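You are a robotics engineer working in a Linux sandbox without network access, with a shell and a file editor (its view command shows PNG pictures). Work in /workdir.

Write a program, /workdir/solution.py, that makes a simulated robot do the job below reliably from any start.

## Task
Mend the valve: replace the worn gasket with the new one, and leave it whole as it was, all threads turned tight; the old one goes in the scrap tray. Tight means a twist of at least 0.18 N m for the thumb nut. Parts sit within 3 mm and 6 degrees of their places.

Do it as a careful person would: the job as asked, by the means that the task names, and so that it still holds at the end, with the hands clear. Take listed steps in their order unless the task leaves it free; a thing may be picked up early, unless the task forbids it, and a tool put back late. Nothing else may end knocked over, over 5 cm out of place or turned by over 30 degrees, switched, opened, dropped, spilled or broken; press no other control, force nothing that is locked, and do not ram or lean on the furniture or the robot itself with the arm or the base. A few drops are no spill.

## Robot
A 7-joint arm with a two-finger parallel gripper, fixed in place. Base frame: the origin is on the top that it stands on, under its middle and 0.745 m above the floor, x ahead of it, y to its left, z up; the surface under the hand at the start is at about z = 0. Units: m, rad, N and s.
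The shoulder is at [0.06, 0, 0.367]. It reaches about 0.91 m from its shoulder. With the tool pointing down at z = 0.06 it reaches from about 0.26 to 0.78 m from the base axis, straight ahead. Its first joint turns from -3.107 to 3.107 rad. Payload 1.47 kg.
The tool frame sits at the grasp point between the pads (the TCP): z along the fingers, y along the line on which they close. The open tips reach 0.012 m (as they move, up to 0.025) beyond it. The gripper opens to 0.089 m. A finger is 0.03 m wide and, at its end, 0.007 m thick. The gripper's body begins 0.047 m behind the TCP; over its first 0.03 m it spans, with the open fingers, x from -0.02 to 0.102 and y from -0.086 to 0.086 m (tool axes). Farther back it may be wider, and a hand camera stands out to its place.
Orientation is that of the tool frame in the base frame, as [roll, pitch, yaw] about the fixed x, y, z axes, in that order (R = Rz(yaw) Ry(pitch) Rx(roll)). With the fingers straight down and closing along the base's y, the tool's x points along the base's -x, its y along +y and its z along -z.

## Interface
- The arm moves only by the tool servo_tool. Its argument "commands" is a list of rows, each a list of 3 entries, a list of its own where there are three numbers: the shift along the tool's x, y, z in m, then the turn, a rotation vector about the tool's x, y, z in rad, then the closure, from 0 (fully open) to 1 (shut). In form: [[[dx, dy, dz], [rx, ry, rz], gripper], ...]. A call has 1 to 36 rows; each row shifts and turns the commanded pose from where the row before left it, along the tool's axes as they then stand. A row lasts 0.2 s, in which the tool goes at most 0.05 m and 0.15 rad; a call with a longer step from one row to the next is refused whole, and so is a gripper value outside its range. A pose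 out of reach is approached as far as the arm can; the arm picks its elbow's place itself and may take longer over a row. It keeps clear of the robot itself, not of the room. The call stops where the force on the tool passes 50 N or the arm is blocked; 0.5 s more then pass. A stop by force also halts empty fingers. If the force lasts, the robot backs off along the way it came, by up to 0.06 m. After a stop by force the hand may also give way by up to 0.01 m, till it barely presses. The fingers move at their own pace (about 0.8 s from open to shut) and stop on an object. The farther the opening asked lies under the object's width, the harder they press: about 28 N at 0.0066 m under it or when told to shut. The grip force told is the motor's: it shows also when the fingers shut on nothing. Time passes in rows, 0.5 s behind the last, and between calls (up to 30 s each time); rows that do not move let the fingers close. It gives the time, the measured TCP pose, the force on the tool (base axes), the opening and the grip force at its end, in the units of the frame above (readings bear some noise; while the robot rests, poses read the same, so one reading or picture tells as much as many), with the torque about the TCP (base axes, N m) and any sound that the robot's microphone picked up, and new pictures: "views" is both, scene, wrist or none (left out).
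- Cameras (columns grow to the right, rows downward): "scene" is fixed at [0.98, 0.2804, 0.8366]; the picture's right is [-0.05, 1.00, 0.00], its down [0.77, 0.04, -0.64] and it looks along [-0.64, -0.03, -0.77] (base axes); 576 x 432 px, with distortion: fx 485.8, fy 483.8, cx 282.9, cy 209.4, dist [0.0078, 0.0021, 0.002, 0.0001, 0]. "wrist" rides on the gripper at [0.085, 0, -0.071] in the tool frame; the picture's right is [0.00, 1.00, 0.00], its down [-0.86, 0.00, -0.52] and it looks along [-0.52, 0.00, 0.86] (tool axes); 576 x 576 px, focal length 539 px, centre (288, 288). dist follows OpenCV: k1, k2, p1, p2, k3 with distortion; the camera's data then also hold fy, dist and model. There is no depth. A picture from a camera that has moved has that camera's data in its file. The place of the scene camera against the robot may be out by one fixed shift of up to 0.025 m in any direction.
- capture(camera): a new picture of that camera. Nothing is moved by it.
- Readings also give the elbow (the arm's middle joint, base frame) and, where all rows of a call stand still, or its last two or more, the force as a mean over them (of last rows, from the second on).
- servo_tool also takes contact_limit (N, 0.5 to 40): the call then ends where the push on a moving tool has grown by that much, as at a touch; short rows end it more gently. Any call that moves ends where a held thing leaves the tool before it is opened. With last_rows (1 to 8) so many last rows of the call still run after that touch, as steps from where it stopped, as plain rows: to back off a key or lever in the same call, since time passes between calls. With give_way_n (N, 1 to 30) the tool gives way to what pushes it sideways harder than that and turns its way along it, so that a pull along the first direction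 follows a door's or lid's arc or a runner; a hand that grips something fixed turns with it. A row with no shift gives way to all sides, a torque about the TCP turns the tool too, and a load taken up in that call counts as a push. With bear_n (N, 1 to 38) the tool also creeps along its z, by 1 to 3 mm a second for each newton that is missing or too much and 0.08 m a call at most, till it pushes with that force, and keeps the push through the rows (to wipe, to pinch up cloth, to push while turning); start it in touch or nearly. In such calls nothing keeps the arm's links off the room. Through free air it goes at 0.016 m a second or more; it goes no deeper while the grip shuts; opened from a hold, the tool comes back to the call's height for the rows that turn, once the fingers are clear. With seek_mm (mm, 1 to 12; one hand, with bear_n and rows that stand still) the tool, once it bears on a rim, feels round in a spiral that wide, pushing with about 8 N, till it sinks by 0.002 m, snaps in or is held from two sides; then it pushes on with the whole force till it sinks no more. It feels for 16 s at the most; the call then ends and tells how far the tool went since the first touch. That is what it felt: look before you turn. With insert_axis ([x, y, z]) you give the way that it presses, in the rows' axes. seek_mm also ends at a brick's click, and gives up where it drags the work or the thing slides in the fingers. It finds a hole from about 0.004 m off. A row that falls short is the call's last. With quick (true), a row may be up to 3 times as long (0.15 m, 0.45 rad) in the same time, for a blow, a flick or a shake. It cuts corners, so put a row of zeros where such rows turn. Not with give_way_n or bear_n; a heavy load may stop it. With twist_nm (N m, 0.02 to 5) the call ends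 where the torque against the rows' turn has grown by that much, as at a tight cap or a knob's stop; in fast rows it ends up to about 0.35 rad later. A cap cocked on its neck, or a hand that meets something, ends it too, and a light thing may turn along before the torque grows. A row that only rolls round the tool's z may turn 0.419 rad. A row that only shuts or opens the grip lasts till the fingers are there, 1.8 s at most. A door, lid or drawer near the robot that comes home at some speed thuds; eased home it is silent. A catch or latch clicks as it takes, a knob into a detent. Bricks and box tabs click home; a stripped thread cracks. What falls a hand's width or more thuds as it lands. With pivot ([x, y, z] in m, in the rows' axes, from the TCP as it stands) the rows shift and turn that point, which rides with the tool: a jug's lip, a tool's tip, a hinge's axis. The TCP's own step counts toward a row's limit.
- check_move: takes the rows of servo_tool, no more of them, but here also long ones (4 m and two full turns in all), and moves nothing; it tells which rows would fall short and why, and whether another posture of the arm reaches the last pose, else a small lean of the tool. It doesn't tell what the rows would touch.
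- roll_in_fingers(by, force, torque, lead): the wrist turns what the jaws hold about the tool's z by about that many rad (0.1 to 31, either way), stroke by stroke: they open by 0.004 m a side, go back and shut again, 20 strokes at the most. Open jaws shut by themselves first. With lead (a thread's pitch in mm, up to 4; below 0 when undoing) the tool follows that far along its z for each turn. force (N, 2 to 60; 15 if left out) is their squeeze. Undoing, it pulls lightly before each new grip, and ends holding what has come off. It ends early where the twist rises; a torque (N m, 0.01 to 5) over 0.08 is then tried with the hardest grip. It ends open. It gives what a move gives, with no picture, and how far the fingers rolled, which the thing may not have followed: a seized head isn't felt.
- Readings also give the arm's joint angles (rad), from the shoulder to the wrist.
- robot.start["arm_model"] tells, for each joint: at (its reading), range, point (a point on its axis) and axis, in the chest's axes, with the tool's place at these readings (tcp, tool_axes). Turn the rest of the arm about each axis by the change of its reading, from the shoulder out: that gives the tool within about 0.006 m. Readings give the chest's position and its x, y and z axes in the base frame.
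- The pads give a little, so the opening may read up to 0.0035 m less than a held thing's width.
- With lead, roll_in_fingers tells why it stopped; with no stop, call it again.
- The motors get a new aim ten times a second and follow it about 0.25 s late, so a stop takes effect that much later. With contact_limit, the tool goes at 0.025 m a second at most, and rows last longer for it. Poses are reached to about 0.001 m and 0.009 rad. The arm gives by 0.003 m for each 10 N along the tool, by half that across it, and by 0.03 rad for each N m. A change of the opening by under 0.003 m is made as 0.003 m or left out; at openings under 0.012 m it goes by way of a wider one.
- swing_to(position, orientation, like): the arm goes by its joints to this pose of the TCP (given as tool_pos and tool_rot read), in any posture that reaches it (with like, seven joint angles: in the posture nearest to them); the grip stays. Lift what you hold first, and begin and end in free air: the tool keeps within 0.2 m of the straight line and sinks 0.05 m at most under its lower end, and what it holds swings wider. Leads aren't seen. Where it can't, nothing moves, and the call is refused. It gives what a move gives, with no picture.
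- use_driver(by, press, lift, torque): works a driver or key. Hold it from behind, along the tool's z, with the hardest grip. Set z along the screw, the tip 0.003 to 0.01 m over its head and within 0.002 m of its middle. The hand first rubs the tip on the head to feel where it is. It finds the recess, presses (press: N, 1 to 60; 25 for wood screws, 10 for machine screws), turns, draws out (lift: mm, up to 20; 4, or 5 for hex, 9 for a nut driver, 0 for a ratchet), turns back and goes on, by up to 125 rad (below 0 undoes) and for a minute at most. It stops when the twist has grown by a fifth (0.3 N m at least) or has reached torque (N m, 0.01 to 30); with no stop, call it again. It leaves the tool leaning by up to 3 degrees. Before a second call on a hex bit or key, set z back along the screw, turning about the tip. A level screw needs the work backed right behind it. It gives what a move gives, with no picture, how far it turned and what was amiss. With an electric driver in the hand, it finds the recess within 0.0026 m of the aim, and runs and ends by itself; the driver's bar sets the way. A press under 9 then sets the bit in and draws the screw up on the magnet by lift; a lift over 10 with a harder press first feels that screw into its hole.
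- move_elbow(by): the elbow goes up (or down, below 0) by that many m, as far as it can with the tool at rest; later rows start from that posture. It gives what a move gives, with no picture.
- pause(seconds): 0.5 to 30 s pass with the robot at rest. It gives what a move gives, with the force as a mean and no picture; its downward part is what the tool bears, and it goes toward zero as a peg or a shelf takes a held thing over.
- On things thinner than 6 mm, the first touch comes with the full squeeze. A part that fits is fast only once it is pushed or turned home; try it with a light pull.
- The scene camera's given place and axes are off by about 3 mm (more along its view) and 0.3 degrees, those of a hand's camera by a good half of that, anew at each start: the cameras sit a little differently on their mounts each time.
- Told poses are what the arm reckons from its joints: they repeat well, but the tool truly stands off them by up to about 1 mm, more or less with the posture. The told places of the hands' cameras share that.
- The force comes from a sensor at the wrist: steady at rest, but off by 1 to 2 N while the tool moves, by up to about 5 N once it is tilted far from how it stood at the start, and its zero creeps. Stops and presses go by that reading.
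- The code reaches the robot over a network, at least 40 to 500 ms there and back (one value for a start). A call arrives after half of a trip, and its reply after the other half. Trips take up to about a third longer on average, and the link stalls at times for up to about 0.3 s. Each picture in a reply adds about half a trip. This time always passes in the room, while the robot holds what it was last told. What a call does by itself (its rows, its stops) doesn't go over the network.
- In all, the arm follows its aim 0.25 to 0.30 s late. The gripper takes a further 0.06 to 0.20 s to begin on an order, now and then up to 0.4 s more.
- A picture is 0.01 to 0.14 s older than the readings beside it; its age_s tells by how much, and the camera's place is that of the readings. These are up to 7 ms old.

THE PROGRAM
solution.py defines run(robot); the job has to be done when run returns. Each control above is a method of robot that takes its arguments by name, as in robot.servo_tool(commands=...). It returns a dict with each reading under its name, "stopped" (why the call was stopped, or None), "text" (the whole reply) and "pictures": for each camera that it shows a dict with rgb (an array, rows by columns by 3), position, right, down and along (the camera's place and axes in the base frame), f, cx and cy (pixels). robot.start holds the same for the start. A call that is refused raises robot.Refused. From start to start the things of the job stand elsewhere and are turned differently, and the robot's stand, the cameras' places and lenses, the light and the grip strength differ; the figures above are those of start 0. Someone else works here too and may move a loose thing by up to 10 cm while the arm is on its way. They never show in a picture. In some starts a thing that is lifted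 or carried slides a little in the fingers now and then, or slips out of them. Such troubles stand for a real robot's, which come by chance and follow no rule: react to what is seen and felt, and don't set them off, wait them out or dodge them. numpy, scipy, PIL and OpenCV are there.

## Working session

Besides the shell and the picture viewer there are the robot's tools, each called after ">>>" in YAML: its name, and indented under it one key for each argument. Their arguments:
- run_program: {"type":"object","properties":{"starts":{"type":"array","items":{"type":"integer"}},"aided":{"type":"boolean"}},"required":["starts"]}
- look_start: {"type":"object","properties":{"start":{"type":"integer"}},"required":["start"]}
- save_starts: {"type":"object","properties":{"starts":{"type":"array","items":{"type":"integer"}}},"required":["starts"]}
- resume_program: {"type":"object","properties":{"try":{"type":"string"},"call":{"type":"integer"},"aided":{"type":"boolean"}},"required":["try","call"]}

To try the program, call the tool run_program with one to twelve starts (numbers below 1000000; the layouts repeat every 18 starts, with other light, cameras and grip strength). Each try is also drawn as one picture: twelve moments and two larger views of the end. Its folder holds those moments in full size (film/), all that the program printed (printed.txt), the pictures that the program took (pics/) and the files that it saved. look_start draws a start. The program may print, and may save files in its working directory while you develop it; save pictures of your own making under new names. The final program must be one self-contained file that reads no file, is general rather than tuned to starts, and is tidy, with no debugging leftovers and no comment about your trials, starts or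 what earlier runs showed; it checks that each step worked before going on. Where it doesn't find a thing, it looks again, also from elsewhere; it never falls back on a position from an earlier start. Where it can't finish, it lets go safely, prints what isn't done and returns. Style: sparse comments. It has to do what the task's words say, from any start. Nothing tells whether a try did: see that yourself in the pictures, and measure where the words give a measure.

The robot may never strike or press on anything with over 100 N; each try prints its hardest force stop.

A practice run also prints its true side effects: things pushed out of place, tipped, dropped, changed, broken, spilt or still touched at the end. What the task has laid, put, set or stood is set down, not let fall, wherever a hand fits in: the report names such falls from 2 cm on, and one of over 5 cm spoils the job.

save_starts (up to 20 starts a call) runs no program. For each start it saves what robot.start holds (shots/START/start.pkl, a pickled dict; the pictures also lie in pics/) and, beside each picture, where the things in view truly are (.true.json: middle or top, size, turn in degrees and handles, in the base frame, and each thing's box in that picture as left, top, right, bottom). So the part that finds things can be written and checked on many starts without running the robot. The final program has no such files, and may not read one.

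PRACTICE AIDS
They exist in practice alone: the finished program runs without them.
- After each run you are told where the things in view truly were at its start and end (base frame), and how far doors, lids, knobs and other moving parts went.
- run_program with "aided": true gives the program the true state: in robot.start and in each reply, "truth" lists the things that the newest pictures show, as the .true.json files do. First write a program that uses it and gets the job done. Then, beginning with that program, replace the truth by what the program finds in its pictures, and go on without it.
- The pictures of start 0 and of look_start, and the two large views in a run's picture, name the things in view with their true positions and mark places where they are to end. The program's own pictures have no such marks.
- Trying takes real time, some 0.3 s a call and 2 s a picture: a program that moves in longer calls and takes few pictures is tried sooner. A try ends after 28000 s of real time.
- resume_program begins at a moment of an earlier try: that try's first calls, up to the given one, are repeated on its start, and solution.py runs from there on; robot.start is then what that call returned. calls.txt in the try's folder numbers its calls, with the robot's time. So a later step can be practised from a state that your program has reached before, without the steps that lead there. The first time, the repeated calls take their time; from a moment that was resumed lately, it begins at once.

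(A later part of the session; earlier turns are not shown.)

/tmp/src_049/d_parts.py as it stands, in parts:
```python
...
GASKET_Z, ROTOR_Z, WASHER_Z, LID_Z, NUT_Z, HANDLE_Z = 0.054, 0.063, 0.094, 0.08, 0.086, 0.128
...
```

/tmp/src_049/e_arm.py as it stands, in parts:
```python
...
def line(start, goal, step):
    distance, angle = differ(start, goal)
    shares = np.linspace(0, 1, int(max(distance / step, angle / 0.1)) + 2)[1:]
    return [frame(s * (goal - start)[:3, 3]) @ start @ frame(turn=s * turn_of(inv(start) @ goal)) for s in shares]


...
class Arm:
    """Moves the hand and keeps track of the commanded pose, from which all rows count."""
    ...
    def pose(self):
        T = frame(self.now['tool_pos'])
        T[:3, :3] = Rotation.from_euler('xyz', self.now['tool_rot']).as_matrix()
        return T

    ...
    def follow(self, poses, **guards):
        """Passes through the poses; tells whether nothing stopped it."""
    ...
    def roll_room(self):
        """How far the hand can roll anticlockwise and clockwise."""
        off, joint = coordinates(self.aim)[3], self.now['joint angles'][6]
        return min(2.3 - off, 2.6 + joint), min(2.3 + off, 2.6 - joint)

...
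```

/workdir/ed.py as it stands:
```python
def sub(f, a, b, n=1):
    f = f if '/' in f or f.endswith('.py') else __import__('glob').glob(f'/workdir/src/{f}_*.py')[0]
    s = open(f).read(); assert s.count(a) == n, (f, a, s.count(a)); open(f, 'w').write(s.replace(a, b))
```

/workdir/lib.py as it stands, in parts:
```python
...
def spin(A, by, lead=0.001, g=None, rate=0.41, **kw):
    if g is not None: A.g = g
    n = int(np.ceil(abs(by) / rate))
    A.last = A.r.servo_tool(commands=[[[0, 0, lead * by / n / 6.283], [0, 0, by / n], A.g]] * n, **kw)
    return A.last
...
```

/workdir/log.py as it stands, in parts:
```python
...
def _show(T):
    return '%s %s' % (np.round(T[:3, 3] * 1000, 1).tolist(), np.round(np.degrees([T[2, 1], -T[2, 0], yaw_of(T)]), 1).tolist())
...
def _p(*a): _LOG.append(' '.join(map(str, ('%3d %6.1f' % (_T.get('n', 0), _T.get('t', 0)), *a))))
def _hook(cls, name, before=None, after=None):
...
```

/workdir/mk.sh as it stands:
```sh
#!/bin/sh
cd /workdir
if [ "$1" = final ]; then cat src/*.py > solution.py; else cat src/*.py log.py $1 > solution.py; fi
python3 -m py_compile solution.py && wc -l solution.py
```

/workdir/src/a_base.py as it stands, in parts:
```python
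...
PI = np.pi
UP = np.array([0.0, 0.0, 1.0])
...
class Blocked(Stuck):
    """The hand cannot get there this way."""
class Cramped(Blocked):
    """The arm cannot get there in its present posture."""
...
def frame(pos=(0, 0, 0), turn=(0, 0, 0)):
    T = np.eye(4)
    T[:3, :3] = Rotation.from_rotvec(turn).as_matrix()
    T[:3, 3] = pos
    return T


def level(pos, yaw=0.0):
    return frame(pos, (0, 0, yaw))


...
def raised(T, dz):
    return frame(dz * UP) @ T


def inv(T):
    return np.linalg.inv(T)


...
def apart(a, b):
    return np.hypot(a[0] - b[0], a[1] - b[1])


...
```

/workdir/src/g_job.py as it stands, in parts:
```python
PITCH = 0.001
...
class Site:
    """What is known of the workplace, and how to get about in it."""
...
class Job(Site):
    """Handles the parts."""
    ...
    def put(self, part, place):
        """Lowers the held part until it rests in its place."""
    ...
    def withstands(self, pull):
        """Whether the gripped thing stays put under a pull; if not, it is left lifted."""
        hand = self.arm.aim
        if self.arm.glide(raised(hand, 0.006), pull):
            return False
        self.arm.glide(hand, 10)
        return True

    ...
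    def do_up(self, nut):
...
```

```bash
cd /workdir && cat > /tmp/fix1.py <<'EOF'
import sys; sys.path.append('/workdir')
from ed import sub
sub('e', '''    def roll(self, angle, pitch=0.0, step=0.41, start=None, **guards):
''', '''    def spin(self, poses, **guards):
        """Follows poses that turn on the spot, as far as the arm can."""
        try:
            return self.follow(poses, **guards)
        except Cramped:
            if apart(self.aim[:3, 3], poses[-1][:3, 3]) > 0.003:
                raise
            return True

    def roll(self, angle, pitch=0.0, step=0.41, start=None, **guards):
''')
sub('e', "return self.follow([self.aim, *line(self.aim, start, 0.01), *turning], **guards)", "return self.spin([self.aim, *line(self.aim, start, 0.01), *turning], **guards)")
sub('g', '''        arm.follow([level(seat[:3, 3] - PITCH * turned / (2 * PI) * UP, -angle) @ frame(-seat[:3, 3])
                    @ seat @ inv(nut.held) for angle, turned in angles])
''', '''        arm.spin([level(seat[:3, 3] - PITCH * turned / (2 * PI) * UP, -angle) @ frame(-seat[:3, 3])
                  @ seat @ inv(nut.held) for angle, turned in angles])
''')
sub('g', '''                if arm.holding:
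                    self.put(part, self.origin)
''', '''                if arm.holding:
                    if self.withstands(6):
                        raise Blocked(f'the {part.name} is caught')
                    self.put(part, self.origin)
''')
EOF
python3 /tmp/fix1.py && grep -n "def make_parts" -A45 src/d_parts.py | head -90; sed -n 120,147p src/d_parts.py; grep -n "NUT_Z\|STUD_ANGLES =" src/d_parts.py | head -4
cat > x.py <<'EOF'

class _R2:
    def __init__(self, r):
        self._r = r
        self.start = dict(r.start); self.start['pictures'] = r.capture(camera='wrist')['pictures']
    def __getattr__(self, n): return getattr(self._r, n)
def _run(robot):
    job = Job(_R2(robot)); arm = job.arm
    job.valve = level((0.237, -0.1875, 0), np.radians(-45))
    nut = job.nuts[1]
    arm.opening, arm.holding, job.load, job.gape = 0.0, True, nut, nut.hold.opening
    nut.home = level((*arm.pose[:2, 3], NUT_Z))
    nut.pose = raised(nut.home, 0.0061); nut.held = inv(arm.pose) @ nut.pose
    _p('start', _show(arm.pose), arm.now['joint angles'], arm.roll_room())
    job.do_up(nut)
_hook(Job, 'stroke', after=lambda s, r, nut, *a, **k: _p('  stroke', r, round((nut.pose[2, 3] - nut.home[2, 3]) * 1000, 2), s.arm.now['joint angles'], s.arm.now['force']))
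EOF
./mk.sh x.py
```

```text
251:def make_parts():
252-    """The handle, the nuts, the lid, the washer, the rotor, the worn gasket and the new one."""
253-    corner = hand_at(polar(0.032, SPOKE_ANGLES[0], 0.0022), SPOKE_ANGLES[0] + PI, 0.44)
254-    by_a_spoke = Hold([T @ corner @ frame((0.015, 0, -0.025)) for T in turns(5)], 0.007, 0.016)
255-    by_the_ends = Hold([level(0.028 * UP, PI / 2)], 0.083, FULL_OPEN)
256-    by_the_hub = Hold([level(0.008 * UP, PI / 2)], 0.03, 0.044)
257-    by_the_bar = Hold([T @ frame((0.032, 0, 0.0275), (PI / 2, 0, 0)) for T in turns(2)], 0.014, 0.028)
258-    by_a_wing = Hold([T @ frame((0.032, 0, 0.0275)) for T in turns(2)], 0.021, 0.034)
259-    by_the_head = Hold([frame(0.013 * UP) @ T for T in turns(24)[:12]], 0.025, 0.038)
260-    by_a_lug = Hold([T @ level((0, STUD_CIRCLE, 0.003), PI / 2) for T in turns(3)], 0.024, 0.04)
261-    by_the_stem = Hold([frame(0.077 * UP)], 0.018, 0.025, 0.032)
262-    return (Part('handle', HANDLE, (0.028, 0, 0.014), 2, 0.021, Hold(from_above(0.033, 2), 0.03, 0.048),
263-                 (by_the_ends, by_the_hub, by_the_bar), (by_a_wing,)),
264-            [Part('thumb nut', NUT, (0.013, 0, 0.013), 0, 0.006, Hold(from_above(0.034), 0.025, 0.038), (by_the_head,),
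265-                  marks=BORE) for _ in STUD_ANGLES],
266-            Part('lid', LID, (0.01, 0, 0.06), 3, 0.05, Hold(from_above(0.05), 0.046, 0.062), (by_a_lug,)),
267-            Part('washer', WASHER, (0.004, 0.01, 0.017), 0, 0.056, Hold(from_above(0.027), 0.033, 0.048)),
268-            Part('rotor', ROTOR, (0.01, 0.02, 0.05), 0, 0.018, Hold(from_above(0.087), 0.018, 0.036), (by_the_stem,),
269-                 tipped=SPINDLE),
270-            *(Part(name, gasket_shape(colour), (0.006, 0.043, 0.05), 5, 0.027, by_a_spoke)
271-              for name, colour in (('worn gasket', 'red'), ('new gasket', 'black'))))
    ring: tuple  # height, inner and outer radius of what shows from above
    fold: int  # how many turns of its outline look alike, 0 if all do
    lead: float  # how far above its seat it first meets the valve
    hold: Hold
    pinch_holds: tuple = ()  # for turning it over; a gasket has no upside
    spare_holds: tuple = ()  # for getting it out of a corner as it stands
    tipped: list = None  # its shape once it has fallen over
    marks: tuple = ()  # details that help to tell its sides apart
    pose: np.ndarray = None
    home: np.ndarray = None
    held: np.ndarray = None  # its pose in the hand
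    habit: np.ndarray = None  # the grip by which it was taken off

    def __post_init__(self):
        self.hull = np.vstack([apply(s.at, points[::3]) for s in self.solids for points, _ in s.rims])
        self.radius, self.height = apart(self.hull.T, (0, 0)).max(), self.hull[:, 2].max()
        self.heart = self.ring[0] * UP

    @property
    def middle(self):
        return apply(self.pose, self.heart)

    @property
    def upright(self):
        return not self.pinch_holds or lean_of(self.pose) < TIPPED

    @property
    def at_home(self):
3:STUD_ANGLES = np.radians([90, 210, 330])
36:GASKET_Z, ROTOR_Z, WASHER_Z, LID_Z, NUT_Z, HANDLE_Z = 0.054, 0.063, 0.094, 0.08, 0.086, 0.128
38:         *spread_round(STUD_ANGLES, placed(NUT, frame((STUD_CIRCLE, 0, NUT_Z))))]
1743 solution.py
```

>>> resume_program:
  try: "049_start221"
  call: 371
  aided: true

```text
start 221: the program ran to its end; ended at 1098 s after 29 calls; force stops 0; side effects: none; picture: runs/055_start221/film.png
truly, at the start (base frame, m): new gasket middle [0.383, -0.334, 0.005], turned 57.0 degrees; valve lid middle [0.247, -0.178, 0.1], turned -45.0 degrees; thumb nut middle [0.291, -0.134, 0.095], turned -45.0 degrees; thumb nut middle [0.164, -0.168, 0.096], turned -45.0 degrees; thumb nut middle [0.257, -0.261, 0.096], turned -45.0 degrees; valve handle middle [0.237, -0.187, 0.145], turned -45.0 degrees; valve scrap top [0.541, -0.399, 0.004], turned -45.0 degrees; leaflet middle [0.426, 0.045, 0.133], turned -54.0 degrees
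truly, at the end (base frame, m): valve rotor middle [0.237, -0.188, 0.106], turned -45.0 degrees; thrust washer middle [0.237, -0.187, 0.097], turned -45.0 degrees; valve lid middle [0.247, -0.177, 0.1], turned -45.0 degrees; thumb nut middle [0.291, -0.134, 0.096], turned 146.0 degrees; thumb nut middle [0.164, -0.168, 0.096], turned 120.0 degrees; thumb nut middle [0.597, -0.247, 0.01], turned 73.0 degrees; valve handle middle [0.406, -0.218, 0.018], turned -40.0 degrees; worn gasket middle [0.54, -0.398, 0.009], turned 42.0 degrees; valve scrap top [0.541, -0.4, 0.004], turned -45.0 degrees; leaflet middle [0.426, 0.045, 0.133], turned -54.0 degrees
 29 1098.0 END cpu 0 {}
```

```bash
cd /workdir && cut -c1-260 runs/055_start221/log.txt
```

```text
  1    0.0 start [164.0, -167.6, 127.3] [-0.2, 0.2, 80.8] [-0.34, -0.738, -1.093, 3.121, -1.066, 0.75, -0.105] (np.float64(1.5515929507566257), 2.705)
  4 1015.2     servo_tool {'contact_limit': 4} z 0.1259 F [0.3, -0.8, 0.6] T -0.01 w 0.0239 [] stopped in row 3: touch; cp now lies on the row's line, as far along as the tool got
  5 1016.4   thread taken
  7 1023.9   stroke True 4.77 [-0.534, -0.579, -0.827, 3.154, -0.843, 0.571, 2.325] [-0.5, 0.2, 0.3]
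  9 1031.4   stroke True 4.11 [-0.524, -0.576, -0.843, 3.152, -0.855, 0.571, 2.334] [-4.9, 0.4, 1.4]
 11 1039.3   stroke True 3.45 [-0.508, -0.572, -0.86, 3.15, -0.873, 0.569, 2.34] [-0.2, 0.3, 1.1]
 13 1046.7   stroke True 2.8 [-0.499, -0.564, -0.873, 3.147, -0.881, 0.564, 2.344] [-4.7, -0.3, 0.5]
 15 1054.7   stroke True 2.14 [-0.489, -0.56, -0.892, 3.147, -0.892, 0.56, 2.344] [-0.9, 0.5, 2.1]
 17 1062.1   stroke True 1.49 [-0.48, -0.564, -0.908, 3.147, -0.913, 0.56, 2.356] [-1.7, 1.2, 1.5]
 19 1069.5   stroke True 0.84 [-0.464, -0.557, -0.922, 3.143, -0.925, 0.559, 2.365] [-0.4, 0.8, 0.2]
 21 1081.2   stroke True 0.18 [-0.463, -0.559, -0.937, 3.143, -0.934, 0.555, 2.36] [2.0, -2.1, -3.5]
 23 1088.3     servo_tool {'twist_nm': 0.18} z 0.1212 F [1.4, -0.2, 0.1] T -0.14 w 0.0239 [] stopped in row 9: the torque grew by the amount asked; cp is now the measured one
 23 1088.3   stroke False 0.04 [-0.187, -0.92, -1.321, 3.094, -1.283, 0.935, -0.614] [1.4, -0.2, 0.1]
 27 1094.6   tighten True [0.25, 0.14, 0.36, 0.31] z 0.0 w 0.0239
 29 1098.0 END cpu 0
```

```bash
cd /workdir && cat > x.py <<'EOF'

_N = {'k': 0, 'in': False, 'done': set()}
_st = Job.start_thread
def _start(self, nut):
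    _N['in'] = True
    try: _st(self, nut)
    finally: _N['in'] = False
Job.start_thread = _start
_sp = Arm.spin
def _spin(self, poses, **g):
    if not _N['in']: return _sp(self, poses, **g)
    _N['k'] += 1; k = _N['k']
    if k in (1, 3, 4):
        self.follow(poses[:{1: len(poses), 3: len(poses) * 3 // 4, 4: 8}[k]]); self.aim, self.readings = self.pose, 0
        _p('INJECT spin', k)
        if k != 3: raise Cramped('injected')
        return True
    return _sp(self, poses, **g)
Arm.spin = _spin
_tr = Site.travel
def _travel(self, goal):
    _tr(self, goal)
    part = self.load
    if part and self.arm.holding and part.name in ('handle', 'lid', 'new gasket') and part.name not in _N['done']:
        _N['done'].add(part.name); _p('INJECT blocked', part.name); raise Blocked('injected')
Site.travel = _travel
_hook(Job, 'withstands', after=lambda s, r, pull: _p('  withstands', pull, r))
EOF
./mk.sh x.py
```

```text
1754 solution.py
```

>>> run_program:
  starts: [221,224,99,82]
  aided: true

```text
start 221: the program ran to its end; ended at 1880 s after 687 calls; force stops 0; side effects: none; picture: runs/056_start221/film.png
truly, at the start (base frame, m): new gasket middle [0.383, -0.334, 0.005], turned 57.0 degrees; valve lid middle [0.247, -0.178, 0.1], turned -45.0 degrees; thumb nut middle [0.291, -0.134, 0.095], turned -45.0 degrees; thumb nut middle [0.164, -0.168, 0.096], turned -45.0 degrees; thumb nut middle [0.257, -0.261, 0.096], turned -45.0 degrees; valve handle middle [0.237, -0.187, 0.145], turned -45.0 degrees; valve scrap top [0.541, -0.399, 0.004], turned -45.0 degrees; leaflet middle [0.426, 0.045, 0.133], turned -54.0 degrees
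truly, at the end (base frame, m): valve lid middle [0.247, -0.177, 0.1], turned -45.0 degrees; thumb nut middle [0.291, -0.134, 0.096], turned 69.0 degrees; thumb nut middle [0.164, -0.168, 0.096], turned 123.0 degrees; thumb nut middle [0.257, -0.261, 0.096], turned 148.0 degrees; valve handle middle [0.237, -0.187, 0.145], turned -45.0 degrees; worn gasket middle [0.542, -0.4, 0.009], turned 42.0 degrees; valve scrap top [0.541, -0.4, 0.004], turned -45.0 degrees
687 1880.1 END cpu 114 {'FIND': 6, 'UNTWIST': 5, 'BLOCKED': 5, 'CRAMPED': 4}

start 224: the program ran to its end; ended at 1974 s after 681 calls; force stops 0; side effects: none; picture: runs/056_start224/film.png
truly, at the start (base frame, m): new gasket middle [0.463, -0.026, 0.005], turned 171.0 degrees; valve rotor middle [0.3, 0.085, 0.106], turned 0.0 degrees; valve lid middle [0.3, 0.099, 0.1], turned 0.0 degrees; thumb nut middle [0.3, 0.161, 0.095], turned 0.0 degrees; thumb nut middle [0.234, 0.047, 0.096], turned 0.0 degrees; thumb nut middle [0.366, 0.047, 0.096], turned 0.0 degrees; valve handle middle [0.3, 0.085, 0.145], turned 0.0 degrees; valve scrap top [0.665, 0.15, 0.004], turned 0.0 degrees; leaflet middle [0.421, 0.4, 0.133], turned -14.0 degrees
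truly, at the end (base frame, m): valve rotor middle [0.3, 0.084, 0.106], turned 0.0 degrees; valve lid middle [0.3, 0.099, 0.1], turned 0.0 degrees; thumb nut middle [0.3, 0.161, 0.096], turned -84.0 degrees; thumb nut middle [0.234, 0.047, 0.096], turned 170.0 degrees; thumb nut middle [0.366, 0.047, 0.096], turned -61.0 degrees; valve handle middle [0.3, 0.084, 0.145], turned 0.0 degrees; worn gasket middle [0.665, 0.151, 0.009], turned 100.0 degrees; valve scrap top [0.665, 0.15, 0.004], turned 0.0 degrees
681 1973.7 END cpu 98 {'FIND': 5, 'UNTWIST': 4, 'BLOCKED': 5, 'CRAMPED': 2}

start 99: the program ran to its end; ended at 1863 s after 655 calls; force stops 0; side effects: none; picture: runs/056_start99/film.png
truly, at the start (base frame, m): new gasket middle [0.364, -0.388, 0.005], turned 171.0 degrees; valve lid middle [0.282, -0.142, 0.1], turned -45.0 degrees; thumb nut middle [0.326, -0.098, 0.095], turned -45.0 degrees; thumb nut middle [0.199, -0.132, 0.096], turned -45.0 degrees; thumb nut middle [0.292, -0.225, 0.096], turned -45.0 degrees; valve handle middle [0.272, -0.152, 0.145], turned -45.0 degrees; valve scrap top [0.576, -0.364, 0.004], turned -45.0 degrees; leaflet middle [0.411, 0.072, 0.133], turned -30.0 degrees; scrap tray middle [0.576, -0.364, 0.011], turned -45.0 degrees
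truly, at the end (base frame, m): valve lid middle [0.282, -0.143, 0.1], turned -45.0 degrees; thumb nut middle [0.326, -0.098, 0.096], turned -169.0 degrees; thumb nut middle [0.199, -0.132, 0.096], turned 133.0 degrees; thumb nut middle [0.292, -0.225, 0.096], turned 67.0 degrees; valve handle middle [0.272, -0.152, 0.145], turned -45.0 degrees; worn gasket middle [0.578, -0.366, 0.009], turned 62.0 degrees; valve scrap top [0.577, -0.364, 0.004], turned -45.0 degrees; leaflet middle [0.411, 0.072, 0.133], turned -30.0 degrees
655 1862.5 END cpu 98 {'FIND': 5, 'UNTWIST': 3, 'BLOCKED': 5, 'CRAMPED': 2}

start 82: the program ran to its end; ended at 1672 s after 643 calls; force stops 0; side effects: none; picture: runs/056_start82/film.png
truly, at the start (base frame, m): new gasket middle [0.493, 0.435, 0.005], turned -135.0 degrees; valve rotor middle [0.294, 0.343, 0.106], turned 45.0 degrees; valve lid middle [0.284, 0.353, 0.1], turned 45.0 degrees; thumb nut middle [0.24, 0.397, 0.095], turned 45.0 degrees; thumb nut middle [0.274, 0.269, 0.096], turned 45.0 degrees; thumb nut middle [0.367, 0.363, 0.096], turned 45.0 degrees; valve handle middle [0.294, 0.343, 0.145], turned 45.0 degrees; valve scrap top [0.506, 0.647, 0.004], turned 45.0 degrees
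truly, at the end (base frame, m): valve rotor middle [0.294, 0.343, 0.106], turned 44.0 degrees; valve lid middle [0.284, 0.353, 0.1], turned 45.0 degrees; thumb nut middle [0.24, 0.397, 0.096], turned 93.0 degrees; thumb nut middle [0.274, 0.269, 0.096], turned 121.0 degrees; thumb nut middle [0.367, 0.363, 0.096], turned 35.0 degrees; valve handle middle [0.294, 0.343, 0.145], turned 45.0 degrees; worn gasket middle [0.507, 0.647, 0.009], turned 142.0 degrees; valve scrap top [0.506, 0.647, 0.004], turned 45.0 degrees; leaflet middle [0.139, 0.608, 0.133], turned 46.0 degrees
643 1671.9 END cpu 95 {'FIND': 5, 'BLOCKED': 5, 'CRAMPED': 2}
```

```bash
cd /workdir && for s in 221 224 99 82; do echo == $s; grep -E "INJECT|RAISE|withstands 6|tighten|thread taken|snap|FIND" runs/056_start$s/log.txt | cut -c1-170; done
```

```text
== 221
  2    3.9 RAISE CRAMPED a pose is out of reach
  4    6.3 RAISE CRAMPED a pose is out of reach
 43  131.8 INJECT blocked handle
 43  131.8 RAISE BLOCKED injected
 44  133.6   withstands 6 False
 52  149.4 FIND handle
116  334.0   withstands 6 False
158  461.6   withstands 6 False
203  611.6   withstands 6 False
228  676.9 INJECT blocked lid
228  676.9 RAISE BLOCKED injected
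229  678.7   withstands 6 False
238  701.7 FIND lid
331  932.5 INJECT blocked new gasket
331  932.5 RAISE BLOCKED injected
332  934.5   withstands 6 False
340  951.8 FIND new gasket
435 1181.0 INJECT spin 1
435 1181.0 RAISE CRAMPED injected
437 1183.8   withstands 6 True
437 1183.8 RAISE BLOCKED the thumb nut is caught
440 1188.4 FIND thumb nut
472 1286.1   withstands 6 False
484 1320.9   thread taken
502 1390.4   tighten True [0.39, 0.47] z 0.0001 w 0.0251
520 1435.5 INJECT spin 3
522 1438.1   thread taken
546 1518.6   tighten True [0.27, 0.12, 0.39, 0.24, 0.43, 0.3] z -0.0002 w 0.0245
571 1589.8 INJECT spin 4
571 1589.8 RAISE CRAMPED injected
573 1592.7   withstands 6 True
573 1592.7 RAISE BLOCKED the thumb nut is caught
576 1597.2 FIND thumb nut
601 1654.7   withstands 6 False
612 1681.6   thread taken
633 1756.6   tighten True [0.18, 0.26, 0.24, 0.3, 0.44] z 0.0 w 0.0239
640 1769.0 RAISE LOST the handle is not where it was
642 1772.3 FIND handle
676 1859.3     servo_tool {'bear_n': 38, 'give_way_n': 2} z 0.1865 F [-0.8, 0.3, 39.2] T 0.06 w 0.0 ['heard: snap'] 
== 224
 35  117.2 INJECT blocked handle
 35  117.2 RAISE BLOCKED injected
 36  119.1   withstands 6 False
 44  137.1 FIND handle
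106  330.2   withstands 6 False
146  450.7   withstands 6 False
191  616.0   withstands 6 False
218  690.1 INJECT blocked lid
218  690.1 RAISE BLOCKED injected
219  692.2   withstands 6 False
228  714.9 FIND lid
328 1008.1 INJECT blocked new gasket
328 1008.1 RAISE BLOCKED injected
329 1010.3   withstands 6 False
337 1033.2 FIND new gasket
434 1287.5 INJECT spin 1
434 1287.5 RAISE CRAMPED injected
436 1290.4   withstands 6 True
436 1290.4 RAISE BLOCKED the thumb nut is caught
439 1295.4 FIND thumb nut
468 1370.7   withstands 6 False
480 1408.0   thread taken
503 1487.4   tighten True [-0.03, 0.06, -0.02, 0.14, 0.18, 0.26, 0.27, 0.35] z 0.0001 w 0.0241
522 1539.5 INJECT spin 3
524 1542.2   thread taken
550 1630.4   tighten True [0.07, -0.14, -0.04, 0.19, 0.17, 0.08, 0.31, 0.33] z -0.0002 w 0.0241
575 1704.2 INJECT spin 4
575 1704.2 RAISE CRAMPED injected
577 1707.3   withstands 6 True
577 1707.3 RAISE BLOCKED the thumb nut is caught
580 1712.1 FIND thumb nut
604 1762.7   withstands 6 True
608 1773.8   withstands 6 True
611 1784.2   withstands 6 False
621 1813.1   thread taken
643 1893.1   tighten True [0.22, 0.18, 0.26, 0.26, 0.38, 0.32] z 0.0001 w 0.0245
669 1950.1     servo_tool {'bear_n': 38, 'give_way_n': 2} z 0.1867 F [-0.8, -1.4, 39.2] T -0.06 w 0.0 ['heard: snap'] 
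== 99
 39  132.0 INJECT blocked handle
 39  132.0 RAISE BLOCKED injected
 40  133.9   withstands 6 False
 48  152.2 FIND handle
112  350.6   withstands 6 False
154  483.8   withstands 6 False
194  599.1   withstands 6 False
219  666.8 INJECT blocked lid
219  666.8 RAISE BLOCKED injected
220  668.6   withstands 6 False
229  691.3 FIND lid
322  960.5 INJECT blocked new gasket
322  960.5 RAISE BLOCKED injected
323  962.7   withstands 6 False
331  981.5 FIND new gasket
425 1222.2 INJECT spin 1
425 1222.2 RAISE CRAMPED injected
427 1225.1   withstands 6 True
427 1225.1 RAISE BLOCKED the thumb nut is caught
430 1229.9 FIND thumb nut
454 1291.9   withstands 6 False
466 1328.4   thread taken
484 1400.1   tighten True [0.3, 0.36] z 0.0 w 0.0241
502 1449.1 INJECT spin 3
504 1451.9   thread taken
529 1538.2   tighten True [0.37, 0.25, 0.44, 0.38] z -0.0002 w 0.0255
554 1608.5 INJECT spin 4
554 1608.5 RAISE CRAMPED injected
556 1611.4   withstands 6 True
556 1611.4 RAISE BLOCKED the thumb nut is caught
559 1616.0 FIND thumb nut
583 1665.6   withstands 6 True
586 1675.5   withstands 6 False
597 1704.6   thread taken
619 1784.2   tighten True [0.01, 0.05, 0.16, 0.24, 0.29, 0.34] z 0.0001 w 0.0241
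644 1840.9     servo_tool {'bear_n': 38, 'give_way_n': 2} z 0.1868 F [0.3, -0.8, 37.4] T 0.07 w 0.0 ['heard: snap'] 
== 82
 35  107.2 INJECT blocked handle
 35  107.2 RAISE BLOCKED injected
 36  109.0   withstands 6 False
 44  124.8 FIND handle
 99  281.5   withstands 6 False
139  407.4   withstands 6 False
179  534.9   withstands 6 False
204  598.0 INJECT blocked lid
204  598.0 RAISE BLOCKED injected
205  599.9   withstands 6 False
214  621.5 FIND lid
303  843.5 INJECT blocked new gasket
303  843.5 RAISE BLOCKED injected
304  845.4   withstands 6 False
312  862.8 FIND new gasket
422 1101.2 INJECT spin 1
422 1101.2 RAISE CRAMPED injected
424 1103.9   withstands 6 True
424 1103.9 RAISE BLOCKED the thumb nut is caught
427 1108.1 FIND thumb nut
455 1180.7   withstands 6 False
467 1215.2   thread taken
489 1288.3   tighten True [0.24, 0.35, 0.32] z 0.0001 w 0.0255
508 1330.3 INJECT spin 3
510 1332.9   thread taken
530 1406.6   tighten True [0.13, 0.18, 0.3, 0.38] z -0.0002 w 0.0243
549 1442.5 INJECT spin 4
549 1442.5 RAISE CRAMPED injected
551 1445.4   withstands 6 True
551 1445.4 RAISE BLOCKED the thumb nut is caught
554 1449.8 FIND thumb nut
575 1492.6   withstands 6 False
586 1523.9   thread taken
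606 1597.2   tighten True [0.19, 0.16, 0.28, 0.3] z 0.0 w 0.024
632 1653.5     servo_tool {'bear_n': 38, 'give_way_n': 2} z 0.1867 F [1.0, 0.1, 38.1] T -0.07 w 0.0 ['heard: snap'] 
```

```bash
cd /workdir && ./mk.sh final && cp solution.py /tmp/final_057.py && rm -rf /tmp/src_057 && cp -r src /tmp/src_057 && diff /tmp/final_049.py solution.py; python3 -m pyflakes solution.py 2>/dev/null; awk 'length>120' solution.py | wc -l; grep -nE "truth|open\(|pickle|print\(" solution.py
```

```text
1628 solution.py
839a840,848
>     def spin(self, poses, **guards):
>         """Follows poses that turn on the spot, as far as the arm can."""
>         try:
>             return self.follow(poses, **guards)
>         except Cramped:
>             if apart(self.aim[:3, 3], poses[-1][:3, 3]) > 0.003:
>                 raise
>             return True
> 
845c854
<         return self.follow([self.aim, *line(self.aim, start, 0.01), *turning], **guards)
---
>         return self.spin([self.aim, *line(self.aim, start, 0.01), *turning], **guards)
1436a1446,1447
>                     if self.withstands(6):
>                         raise Blocked(f'the {part.name} is caught')
1508,1509c1519,1520
<         arm.follow([level(seat[:3, 3] - PITCH * turned / (2 * PI) * UP, -angle) @ frame(-seat[:3, 3])
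<                     @ seat @ inv(nut.held) for angle, turned in angles])
---
>         arm.spin([level(seat[:3, 3] - PITCH * turned / (2 * PI) * UP, -angle) @ frame(-seat[:3, 3])
>                   @ seat @ inv(nut.held) for angle, turned in angles])
0
1627:        print(f'Stopped: {reason}. Not done: {", ".join(name for name, *_ in steps)}.')
```

>>> run_program:
  starts: [225,226,227,228,229,230,231,232,233]

```text
start 225: the program ran to its end; ended at 1232 s after 462 calls; force stops 0; side effects: none; picture: runs/057_start225/film.png
truly, at the start (base frame, m): new gasket middle [0.364, -0.388, 0.005], turned 171.0 degrees; valve lid middle [0.282, -0.142, 0.1], turned -45.0 degrees; thumb nut middle [0.326, -0.098, 0.095], turned -45.0 degrees; thumb nut middle [0.199, -0.132, 0.096], turned -45.0 degrees; thumb nut middle [0.292, -0.225, 0.096], turned -45.0 degrees; valve handle middle [0.272, -0.152, 0.145], turned -45.0 degrees; valve scrap top [0.576, -0.364, 0.004], turned -45.0 degrees; leaflet middle [0.411, 0.072, 0.133], turned -30.0 degrees
truly, at the end (base frame, m): valve lid middle [0.282, -0.141, 0.1], turned -45.0 degrees; thumb nut middle [0.326, -0.098, 0.096], turned 100.0 degrees; thumb nut middle [0.199, -0.132, 0.096], turned 129.0 degrees; thumb nut middle [0.292, -0.225, 0.096], turned -69.0 degrees; valve handle middle [0.272, -0.152, 0.145], turned -45.0 degrees; worn gasket middle [0.577, -0.363, 0.009], turned 62.0 degrees; valve scrap top [0.577, -0.364, 0.004], turned -45.0 degrees; leaflet middle [0.411, 0.072, 0.133], turned -30.0 degrees

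start 226: the program ran to its end; ended at 1168 s after 448 calls; force stops 0; side effects: none; picture: runs/057_start226/film.png
truly, at the start (base frame, m): new gasket middle [0.493, 0.435, 0.005], turned -135.0 degrees; valve rotor middle [0.294, 0.343, 0.106], turned 45.0 degrees; valve lid middle [0.284, 0.353, 0.1], turned 45.0 degrees; thumb nut middle [0.24, 0.397, 0.095], turned 45.0 degrees; thumb nut middle [0.274, 0.269, 0.096], turned 45.0 degrees; thumb nut middle [0.367, 0.363, 0.096], turned 45.0 degrees; valve handle middle [0.294, 0.343, 0.145], turned 45.0 degrees; valve scrap top [0.506, 0.647, 0.004], turned 45.0 degrees; leaflet middle [0.139, 0.608, 0.133], turned 46.0 degrees
truly, at the end (base frame, m): valve lid middle [0.284, 0.353, 0.1], turned 45.0 degrees; thumb nut middle [0.24, 0.397, 0.096], turned 172.0 degrees; thumb nut middle [0.274, 0.269, 0.096], turned 124.0 degrees; thumb nut middle [0.367, 0.363, 0.096], turned -74.0 degrees; valve handle middle [0.294, 0.343, 0.145], turned 45.0 degrees; worn gasket middle [0.504, 0.647, 0.009], turned 148.0 degrees; valve scrap top [0.506, 0.648, 0.004], turned 45.0 degrees; leaflet middle [0.139, 0.608, 0.133], turned 46.0 degrees

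start 227: the program ran to its end; ended at 1584 s after 540 calls; force stops 0; side effects: none; picture: runs/057_start227/film.png
truly, at the start (base frame, m): new gasket middle [0.699, -0.102, 0.005], turned 40.0 degrees; valve lid middle [0.5, -0.101, 0.1], turned 0.0 degrees; thumb nut middle [0.5, -0.039, 0.095], turned 0.0 degrees; thumb nut middle [0.434, -0.153, 0.096], turned 0.0 degrees; thumb nut middle [0.566, -0.153, 0.096], turned 0.0 degrees; valve handle middle [0.5, -0.115, 0.145], turned 0.0 degrees; valve scrap top [0.865, -0.05, 0.004], turned 0.0 degrees; leaflet middle [0.399, 0.108, 0.133], turned -2.0 degrees
truly, at the end (base frame, m): valve lid middle [0.5, -0.102, 0.1], turned 0.0 degrees; thumb nut middle [0.5, -0.039, 0.096], turned -142.0 degrees; thumb nut middle [0.434, -0.153, 0.096], turned 6.0 degrees; thumb nut middle [0.566, -0.153, 0.096], turned -167.0 degrees; valve handle middle [0.5, -0.115, 0.145], turned 0.0 degrees; worn gasket middle [0.867, -0.051, 0.009], turned 80.0 degrees; valve scrap top [0.866, -0.05, 0.004], turned 0.0 degrees

start 228: the program ran to its end; ended at 1317 s after 443 calls; force stops 1, the hardest at 56 N; side effects: none; picture: runs/057_start228/film.png
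truly, at the start (base frame, m): new gasket middle [0.362, 0.405, 0.005], turned 87.0 degrees; valve lid middle [0.213, 0.353, 0.1], turned 45.0 degrees; thumb nut middle [0.169, 0.397, 0.095], turned 45.0 degrees; thumb nut middle [0.203, 0.269, 0.096], turned 45.0 degrees; thumb nut middle [0.296, 0.363, 0.096], turned 45.0 degrees; valve handle middle [0.223, 0.343, 0.145], turned 45.0 degrees; valve scrap top [0.435, 0.647, 0.004], turned 45.0 degrees; leaflet middle [0.004, 0.49, 0.133], turned 46.0 degrees
truly, at the end (base frame, m): valve lid middle [0.213, 0.352, 0.1], turned 45.0 degrees; thumb nut middle [0.169, 0.397, 0.096], turned -111.0 degrees; thumb nut middle [0.203, 0.269, 0.096], turned 120.0 degrees; thumb nut middle [0.296, 0.363, 0.096], turned -62.0 degrees; valve handle middle [0.223, 0.343, 0.145], turned 45.0 degrees; worn gasket middle [0.436, 0.649, 0.009], turned 142.0 degrees; valve scrap top [0.435, 0.648, 0.004], turned 45.0 degrees; leaflet middle [0.004, 0.49, 0.133], turned 46.0 degrees

start 229: the program ran to its end; ended at 1535 s after 599 calls; force stops 0; side effects: none; picture: runs/057_start229/film.png
truly, at the start (base frame, m): new gasket middle [0.419, 0.452, 0.005], turned 143.0 degrees; valve rotor middle [0.258, 0.378, 0.106], turned 45.0 degrees; valve lid middle [0.248, 0.388, 0.1], turned 45.0 degrees; thumb nut middle [0.204, 0.432, 0.095], turned 45.0 degrees; thumb nut middle [0.238, 0.305, 0.096], turned 45.0 degrees; thumb nut middle [0.332, 0.398, 0.096], turned 45.0 degrees; valve handle middle [0.258, 0.378, 0.145], turned 45.0 degrees; valve scrap top [0.47, 0.682, 0.004], turned 45.0 degrees
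truly, at the end (base frame, m): valve rotor middle [0.258, 0.378, 0.106], turned 44.0 degrees; valve lid middle [0.249, 0.388, 0.1], turned 45.0 degrees; thumb nut middle [0.204, 0.432, 0.096], turned 58.0 degrees; thumb nut middle [0.238, 0.305, 0.096], turned 95.0 degrees; thumb nut middle [0.332, 0.398, 0.096], turned -22.0 degrees; valve handle middle [0.258, 0.378, 0.145], turned 45.0 degrees; worn gasket middle [0.47, 0.683, 0.009], turned 142.0 degrees; valve scrap top [0.471, 0.683, 0.004], turned 45.0 degrees; leaflet middle [0.059, 0.596, 0.133], turned 45.0 degrees

start 230: the program ran to its end; ended at 1157 s after 447 calls; force stops 0; side effects: none; picture: runs/057_start230/film.png
truly, at the start (base frame, m): new gasket middle [0.35, 0.426, 0.005], turned 151.0 degrees; valve lid middle [0.213, 0.282, 0.1], turned 45.0 degrees; thumb nut middle [0.169, 0.326, 0.095], turned 45.0 degrees; thumb nut middle [0.203, 0.199, 0.096], turned 45.0 degrees; thumb nut middle [0.296, 0.292, 0.096], turned 45.0 degrees; valve handle middle [0.223, 0.272, 0.145], turned 45.0 degrees; valve scrap top [0.435, 0.576, 0.004], turned 45.0 degrees; leaflet middle [0.026, 0.416, 0.133], turned 36.0 degrees
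truly, at the end (base frame, m): valve lid middle [0.213, 0.282, 0.1], turned 45.0 degrees; thumb nut middle [0.169, 0.326, 0.096], turned -23.0 degrees; thumb nut middle [0.203, 0.199, 0.096], turned 69.0 degrees; thumb nut middle [0.296, 0.292, 0.096], turned -126.0 degrees; valve handle middle [0.223, 0.273, 0.145], turned 45.0 degrees; worn gasket middle [0.434, 0.577, 0.009], turned 148.0 degrees; valve scrap top [0.435, 0.577, 0.004], turned 45.0 degrees; leaflet middle [0.033, 0.396, 0.133], turned 31.0 degrees

start 231: the program ran to its end; ended at 1316 s after 442 calls; force stops 0; side effects: none; picture: runs/057_start231/film.png
truly, at the start (base frame, m): new gasket middle [0.687, -0.006, 0.005], turned -159.0 degrees; valve lid middle [0.5, 0.099, 0.1], turned 0.0 degrees; thumb nut middle [0.5, 0.161, 0.095], turned 0.0 degrees; thumb nut middle [0.434, 0.047, 0.096], turned 0.0 degrees; thumb nut middle [0.566, 0.047, 0.096], turned 0.0 degrees; valve handle middle [0.5, 0.085, 0.145], turned 0.0 degrees; valve scrap top [0.865, 0.15, 0.004], turned 0.0 degrees
truly, at the end (base frame, m): valve lid middle [0.5, 0.099, 0.1], turned 0.0 degrees; thumb nut middle [0.5, 0.161, 0.096], turned 106.0 degrees; thumb nut middle [0.434, 0.047, 0.096], turned 77.0 degrees; thumb nut middle [0.566, 0.047, 0.096], turned -127.0 degrees; valve handle middle [0.5, 0.085, 0.145], turned 0.0 degrees; worn gasket middle [0.866, 0.151, 0.009], turned 100.0 degrees; valve scrap top [0.866, 0.15, 0.004], turned 0.0 degrees

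start 232: the program ran to its end; ended at 1236 s after 472 calls; force stops 0; side effects: none; picture: runs/057_start232/film.png
truly, at the start (base frame, m): new gasket middle [0.377, 0.343, 0.005], turned -36.0 degrees; valve lid middle [0.178, 0.317, 0.1], turned 45.0 degrees; thumb nut middle [0.134, 0.361, 0.095], turned 45.0 degrees; thumb nut middle [0.168, 0.234, 0.096], turned 45.0 degrees; thumb nut middle [0.261, 0.327, 0.096], turned 45.0 degrees; valve handle middle [0.187, 0.308, 0.145], turned 45.0 degrees; valve scrap top [0.4, 0.612, 0.004], turned 45.0 degrees
truly, at the end (base frame, m): valve lid middle [0.177, 0.317, 0.1], turned 45.0 degrees; thumb nut middle [0.134, 0.361, 0.096], turned -173.0 degrees; thumb nut middle [0.168, 0.234, 0.096], turned 56.0 degrees; thumb nut middle [0.261, 0.327, 0.096], turned 74.0 degrees; valve handle middle [0.188, 0.308, 0.145], turned 45.0 degrees; worn gasket middle [0.401, 0.613, 0.009], turned 142.0 degrees; valve scrap top [0.4, 0.612, 0.004], turned 45.0 degrees; leaflet middle [-0.014, 0.456, 0.133], turned 36.0 degrees

start 233: the program ran to its end; ended at 1154 s after 446 calls; force stops 0; side effects: none; picture: runs/057_start233/film.png
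truly, at the start (base frame, m): new gasket middle [0.294, 0.215, 0.005], turned -46.0 degrees; valve lid middle [0.178, 0.317, 0.1], turned 45.0 degrees; thumb nut middle [0.134, 0.361, 0.095], turned 45.0 degrees; thumb nut middle [0.168, 0.234, 0.096], turned 45.0 degrees; thumb nut middle [0.261, 0.327, 0.096], turned 45.0 degrees; valve handle middle [0.187, 0.308, 0.145], turned 45.0 degrees; valve scrap top [0.4, 0.612, 0.004], turned 45.0 degrees; leaflet middle [-0.03, 0.428, 0.133], turned 43.0 degrees
truly, at the end (base frame, m): valve lid middle [0.178, 0.318, 0.1], turned 45.0 degrees; thumb nut middle [0.134, 0.361, 0.096], turned -122.0 degrees; thumb nut middle [0.168, 0.234, 0.096], turned 87.0 degrees; thumb nut middle [0.261, 0.327, 0.096], turned 73.0 degrees; valve handle middle [0.188, 0.308, 0.145], turned 45.0 degrees; worn gasket middle [0.4, 0.614, 0.009], turned 142.0 degrees; valve scrap top [0.399, 0.612, 0.004], turned 45.0 degrees; leaflet middle [-0.03, 0.428, 0.133], turned 43.0 degrees
```

```bash
cd /workdir; wc -c runs/057_start*/printed.txt; awk '{printf "%s:%s%s ", $1, $2, ($4=="servo_tool"?"":substr($4,1,1))} END{print ""}' runs/057_start228/calls.txt
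```

```text
0 runs/057_start225/printed.txt
0 runs/057_start226/printed.txt
0 runs/057_start227/printed.txt
0 runs/057_start228/printed.txt
0 runs/057_start229/printed.txt
0 runs/057_start230/printed.txt
0 runs/057_start231/printed.txt
0 runs/057_start232/printed.txt
0 runs/057_start233/printed.txt
0 total
1:0.3c 2:2.7 3:5.7 4:6.2c 5:11.0 6:11.4c 7:16.1 8:16.6c 9:21.2 10:21.6c 11:27.4 12:33.8 13:34.3c 14:40.6 15:41.1c 16:47.5 17:48.0c 18:51.9 19:63.0 20:63.5c 21:68.6 22:70.0 23:70.5c 24:80.5 25:83.3 26:83.9c 27:87.7 28:95.4 29:95.8c 30:99.0 31:99.5c 32:103.5 33:105.2 34:105.6c 35:110.1 36:111.5 37:114.6 38:122.1 39:122.6c 40:124.5 41:127.3 42:128.9 43:130.8 44:131.3c 45:134.5 46:138.1 47:139.9 48:140.3c 49:143.5 50:144.0c 51:146.9 52:148.6 53:149.2c 54:152.9 55:157.9 56:163.0 57:167.2 58:171.4 59:175.7 60:180.0 61:184.3 62:188.5 63:192.7 64:197.1 65:201.7 66:205.7 67:210.4 68:214.4 69:218.8 70:223.0 71:227.2 72:229.4 73:231.1 74:233.5 75:239.9 76:249.2 77:249.7c 78:251.4 79:254.3 80:256.0 81:258.0 82:258.5c 83:263.4 84:267.8 85:268.3c 86:272.4 87:282.4 88:282.9c 89:286.0 90:286.4c 91:289.3 92:291.0 93:291.5c 94:294.8 95:298.9 96:303.3 97:308.3 98:312.4 99:316.6 100:321.7 101:326.0 102:330.0 103:334.2 104:338.6 105:342.8 106:347.1 107:351.4 108:355.6 109:359.9 110:363.9 111:368.1 112:370.3 113:371.9 114:373.4 115:381.6 116:387.1 117:387.7c 118:389.4 119:392.0 120:393.8 121:395.9 122:396.3c 123:401.1 124:404.8 125:405.3c 126:408.6 127:418.7 128:419.2c 129:422.4 130:422.8c 131:425.5 132:427.1 133:427.6c 134:430.5 135:435.5 136:440.7 137:444.7 138:448.5 139:452.5 140:456.5 141:460.5 142:464.5 143:468.5 144:472.4 145:476.5 146:480.3 147:484.7 148:488.4 149:493.3 150:497.8 151:502.7 152:504.9 153:506.6 154:508.1 155:516.4 156:518.8 157:525.3 158:525.9c 159:527.6 160:530.3 161:531.7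 162:533.7 163:534.3c 164:538.9 165:544.2 166:544.7c 167:548.9 168:558.5 169:559.0c 170:562.4 171:562.9c 172:566.1 173:568.2 174:568.8c 175:572.5 176:574.2 177:578.5 178:586.0 179:586.5c 180:588.8 181:591.6 182:593.2 183:595.2 184:595.8c 185:600.5 186:604.3 187:604.8c 188:609.5 189:618.0 190:618.5c 191:621.7 192:622.3c 193:626.1 194:627.6 195:628.1c 196:630.7 197:632.3 198:635.6 199:641.3 200:641.8c 201:643.7 202:646.5 203:648.1 204:650.2 205:650.7c 206:654.7 207:657.5 208:657.9c 209:663.6 210:675.2 211:675.7c 212:679.0 213:679.5c 214:682.4 215:684.0 216:684.5c 217:687.3 218:689.1 219:693.8 220:698.5 221:699.0c 222:701.1 223:706.4 224:708.0 225:709.9 226:710.4c 227:712.2 228:716.7 229:717.1c 230:720.5 231:721.1c 232:724.0 233:725.6 234:726.1c 235:728.5 236:730.8 237:738.5 238:740.8 239:741.3c 240:743.4 241:747.4 242:751.4 243:752.9 244:754.9 245:755.4c 246:757.6 247:763.3 248:763.8c 249:767.0 250:767.6c 251:771.4 252:773.0 253:773.5c 254:775.8 255:778.0 256:781.3 257:783.5 258:784.1c 259:786.1 260:790.9 261:792.4 262:794.6 263:795.0c 264:796.1c 265:800.6 266:805.1 267:805.6c 268:809.1 269:809.7c 270:812.8 271:814.9 272:815.4c 273:818.1 274:820.7 275:825.0 276:827.4 277:827.9c 278:830.0 279:838.2 280:839.9 281:841.4 282:843.5 283:843.9c 284:845.9 285:849.7 286:855.0 287:855.5c 288:858.7 289:859.3c 290:862.1 291:863.7 292:864.1c 293:866.3 294:868.8 295:875.0 296:876.7 297:877.2c 298:879.0 299:881.7 300:890.0 301:892.2 302:893.9 303:895.3 304:899.6 305:903.6 306:907.7 307:911.7 308:915.7 309:919.7 310:923.8 311:927.8 312:931.6 313:935.7 314:939.9 315:944.1 316:948.1 317:952.0 318:956.6 319:962.8 320:964.5 321:966.1 322:967.6 323:969.7 324:971.5 325:975.1 326:980.6 327:981.0c 328:984.2 329:984.7c 330:987.6 331:989.3 332:989.8c 333:991.9 334:994.1 335:998.4 336:1000.0 337:1000.6c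 338:1002.5 339:1005.4 340:1013.6 341:1017.1 342:1018.9 343:1020.3 344:1024.2 345:1028.4 346:1032.7 347:1036.9 348:1041.0 349:1045.3 350:1049.5 351:1053.8 352:1058.0 353:1062.2 354:1066.5 355:1070.7 356:1075.4 357:1083.5 358:1087.7 359:1091.3 360:1093.1 361:1094.7 362:1096.4 363:1098.0 364:1099.6 365:1101.2 366:1102.8 367:1104.5 368:1106.2 369:1108.3 370:1114.6 371:1118.7 372:1119.3c 373:1122.5 374:1123.0c 375:1125.7 376:1127.4 377:1127.9c 378:1130.0 379:1132.5 380:1136.2 381:1138.0 382:1138.6c 383:1140.4 384:1143.3 385:1151.6 386:1156.5 387:1158.4 388:1159.8 389:1164.2 390:1168.5 391:1172.5 392:1176.7 393:1180.9 394:1185.2 395:1189.2 396:1193.2 397:1197.3 398:1201.4 399:1205.8 400:1210.0 401:1214.0 402:1218.2 403:1222.3 404:1229.8 405:1233.9 406:1236.2 407:1238.0 408:1239.6 409:1241.0 410:1243.0 411:1247.6 412:1251.0 413:1251.4c 414:1254.6 415:1255.1c 416:1259.2 417:1261.0 418:1261.6c 419:1265.2 420:1268.0 421:1271.0 422:1272.6 423:1273.0c 424:1274.8 425:1279.7 426:1281.3 427:1283.3 428:1283.8c 429:1285.6 430:1287.5 431:1289.5 432:1293.8 433:1295.5 434:1297.6 435:1300.6 436:1304.8 437:1305.3c 438:1306.2c 439:1310.2 440:1310.7c 441:1313.3 442:1315.5 443:1317.1 
```

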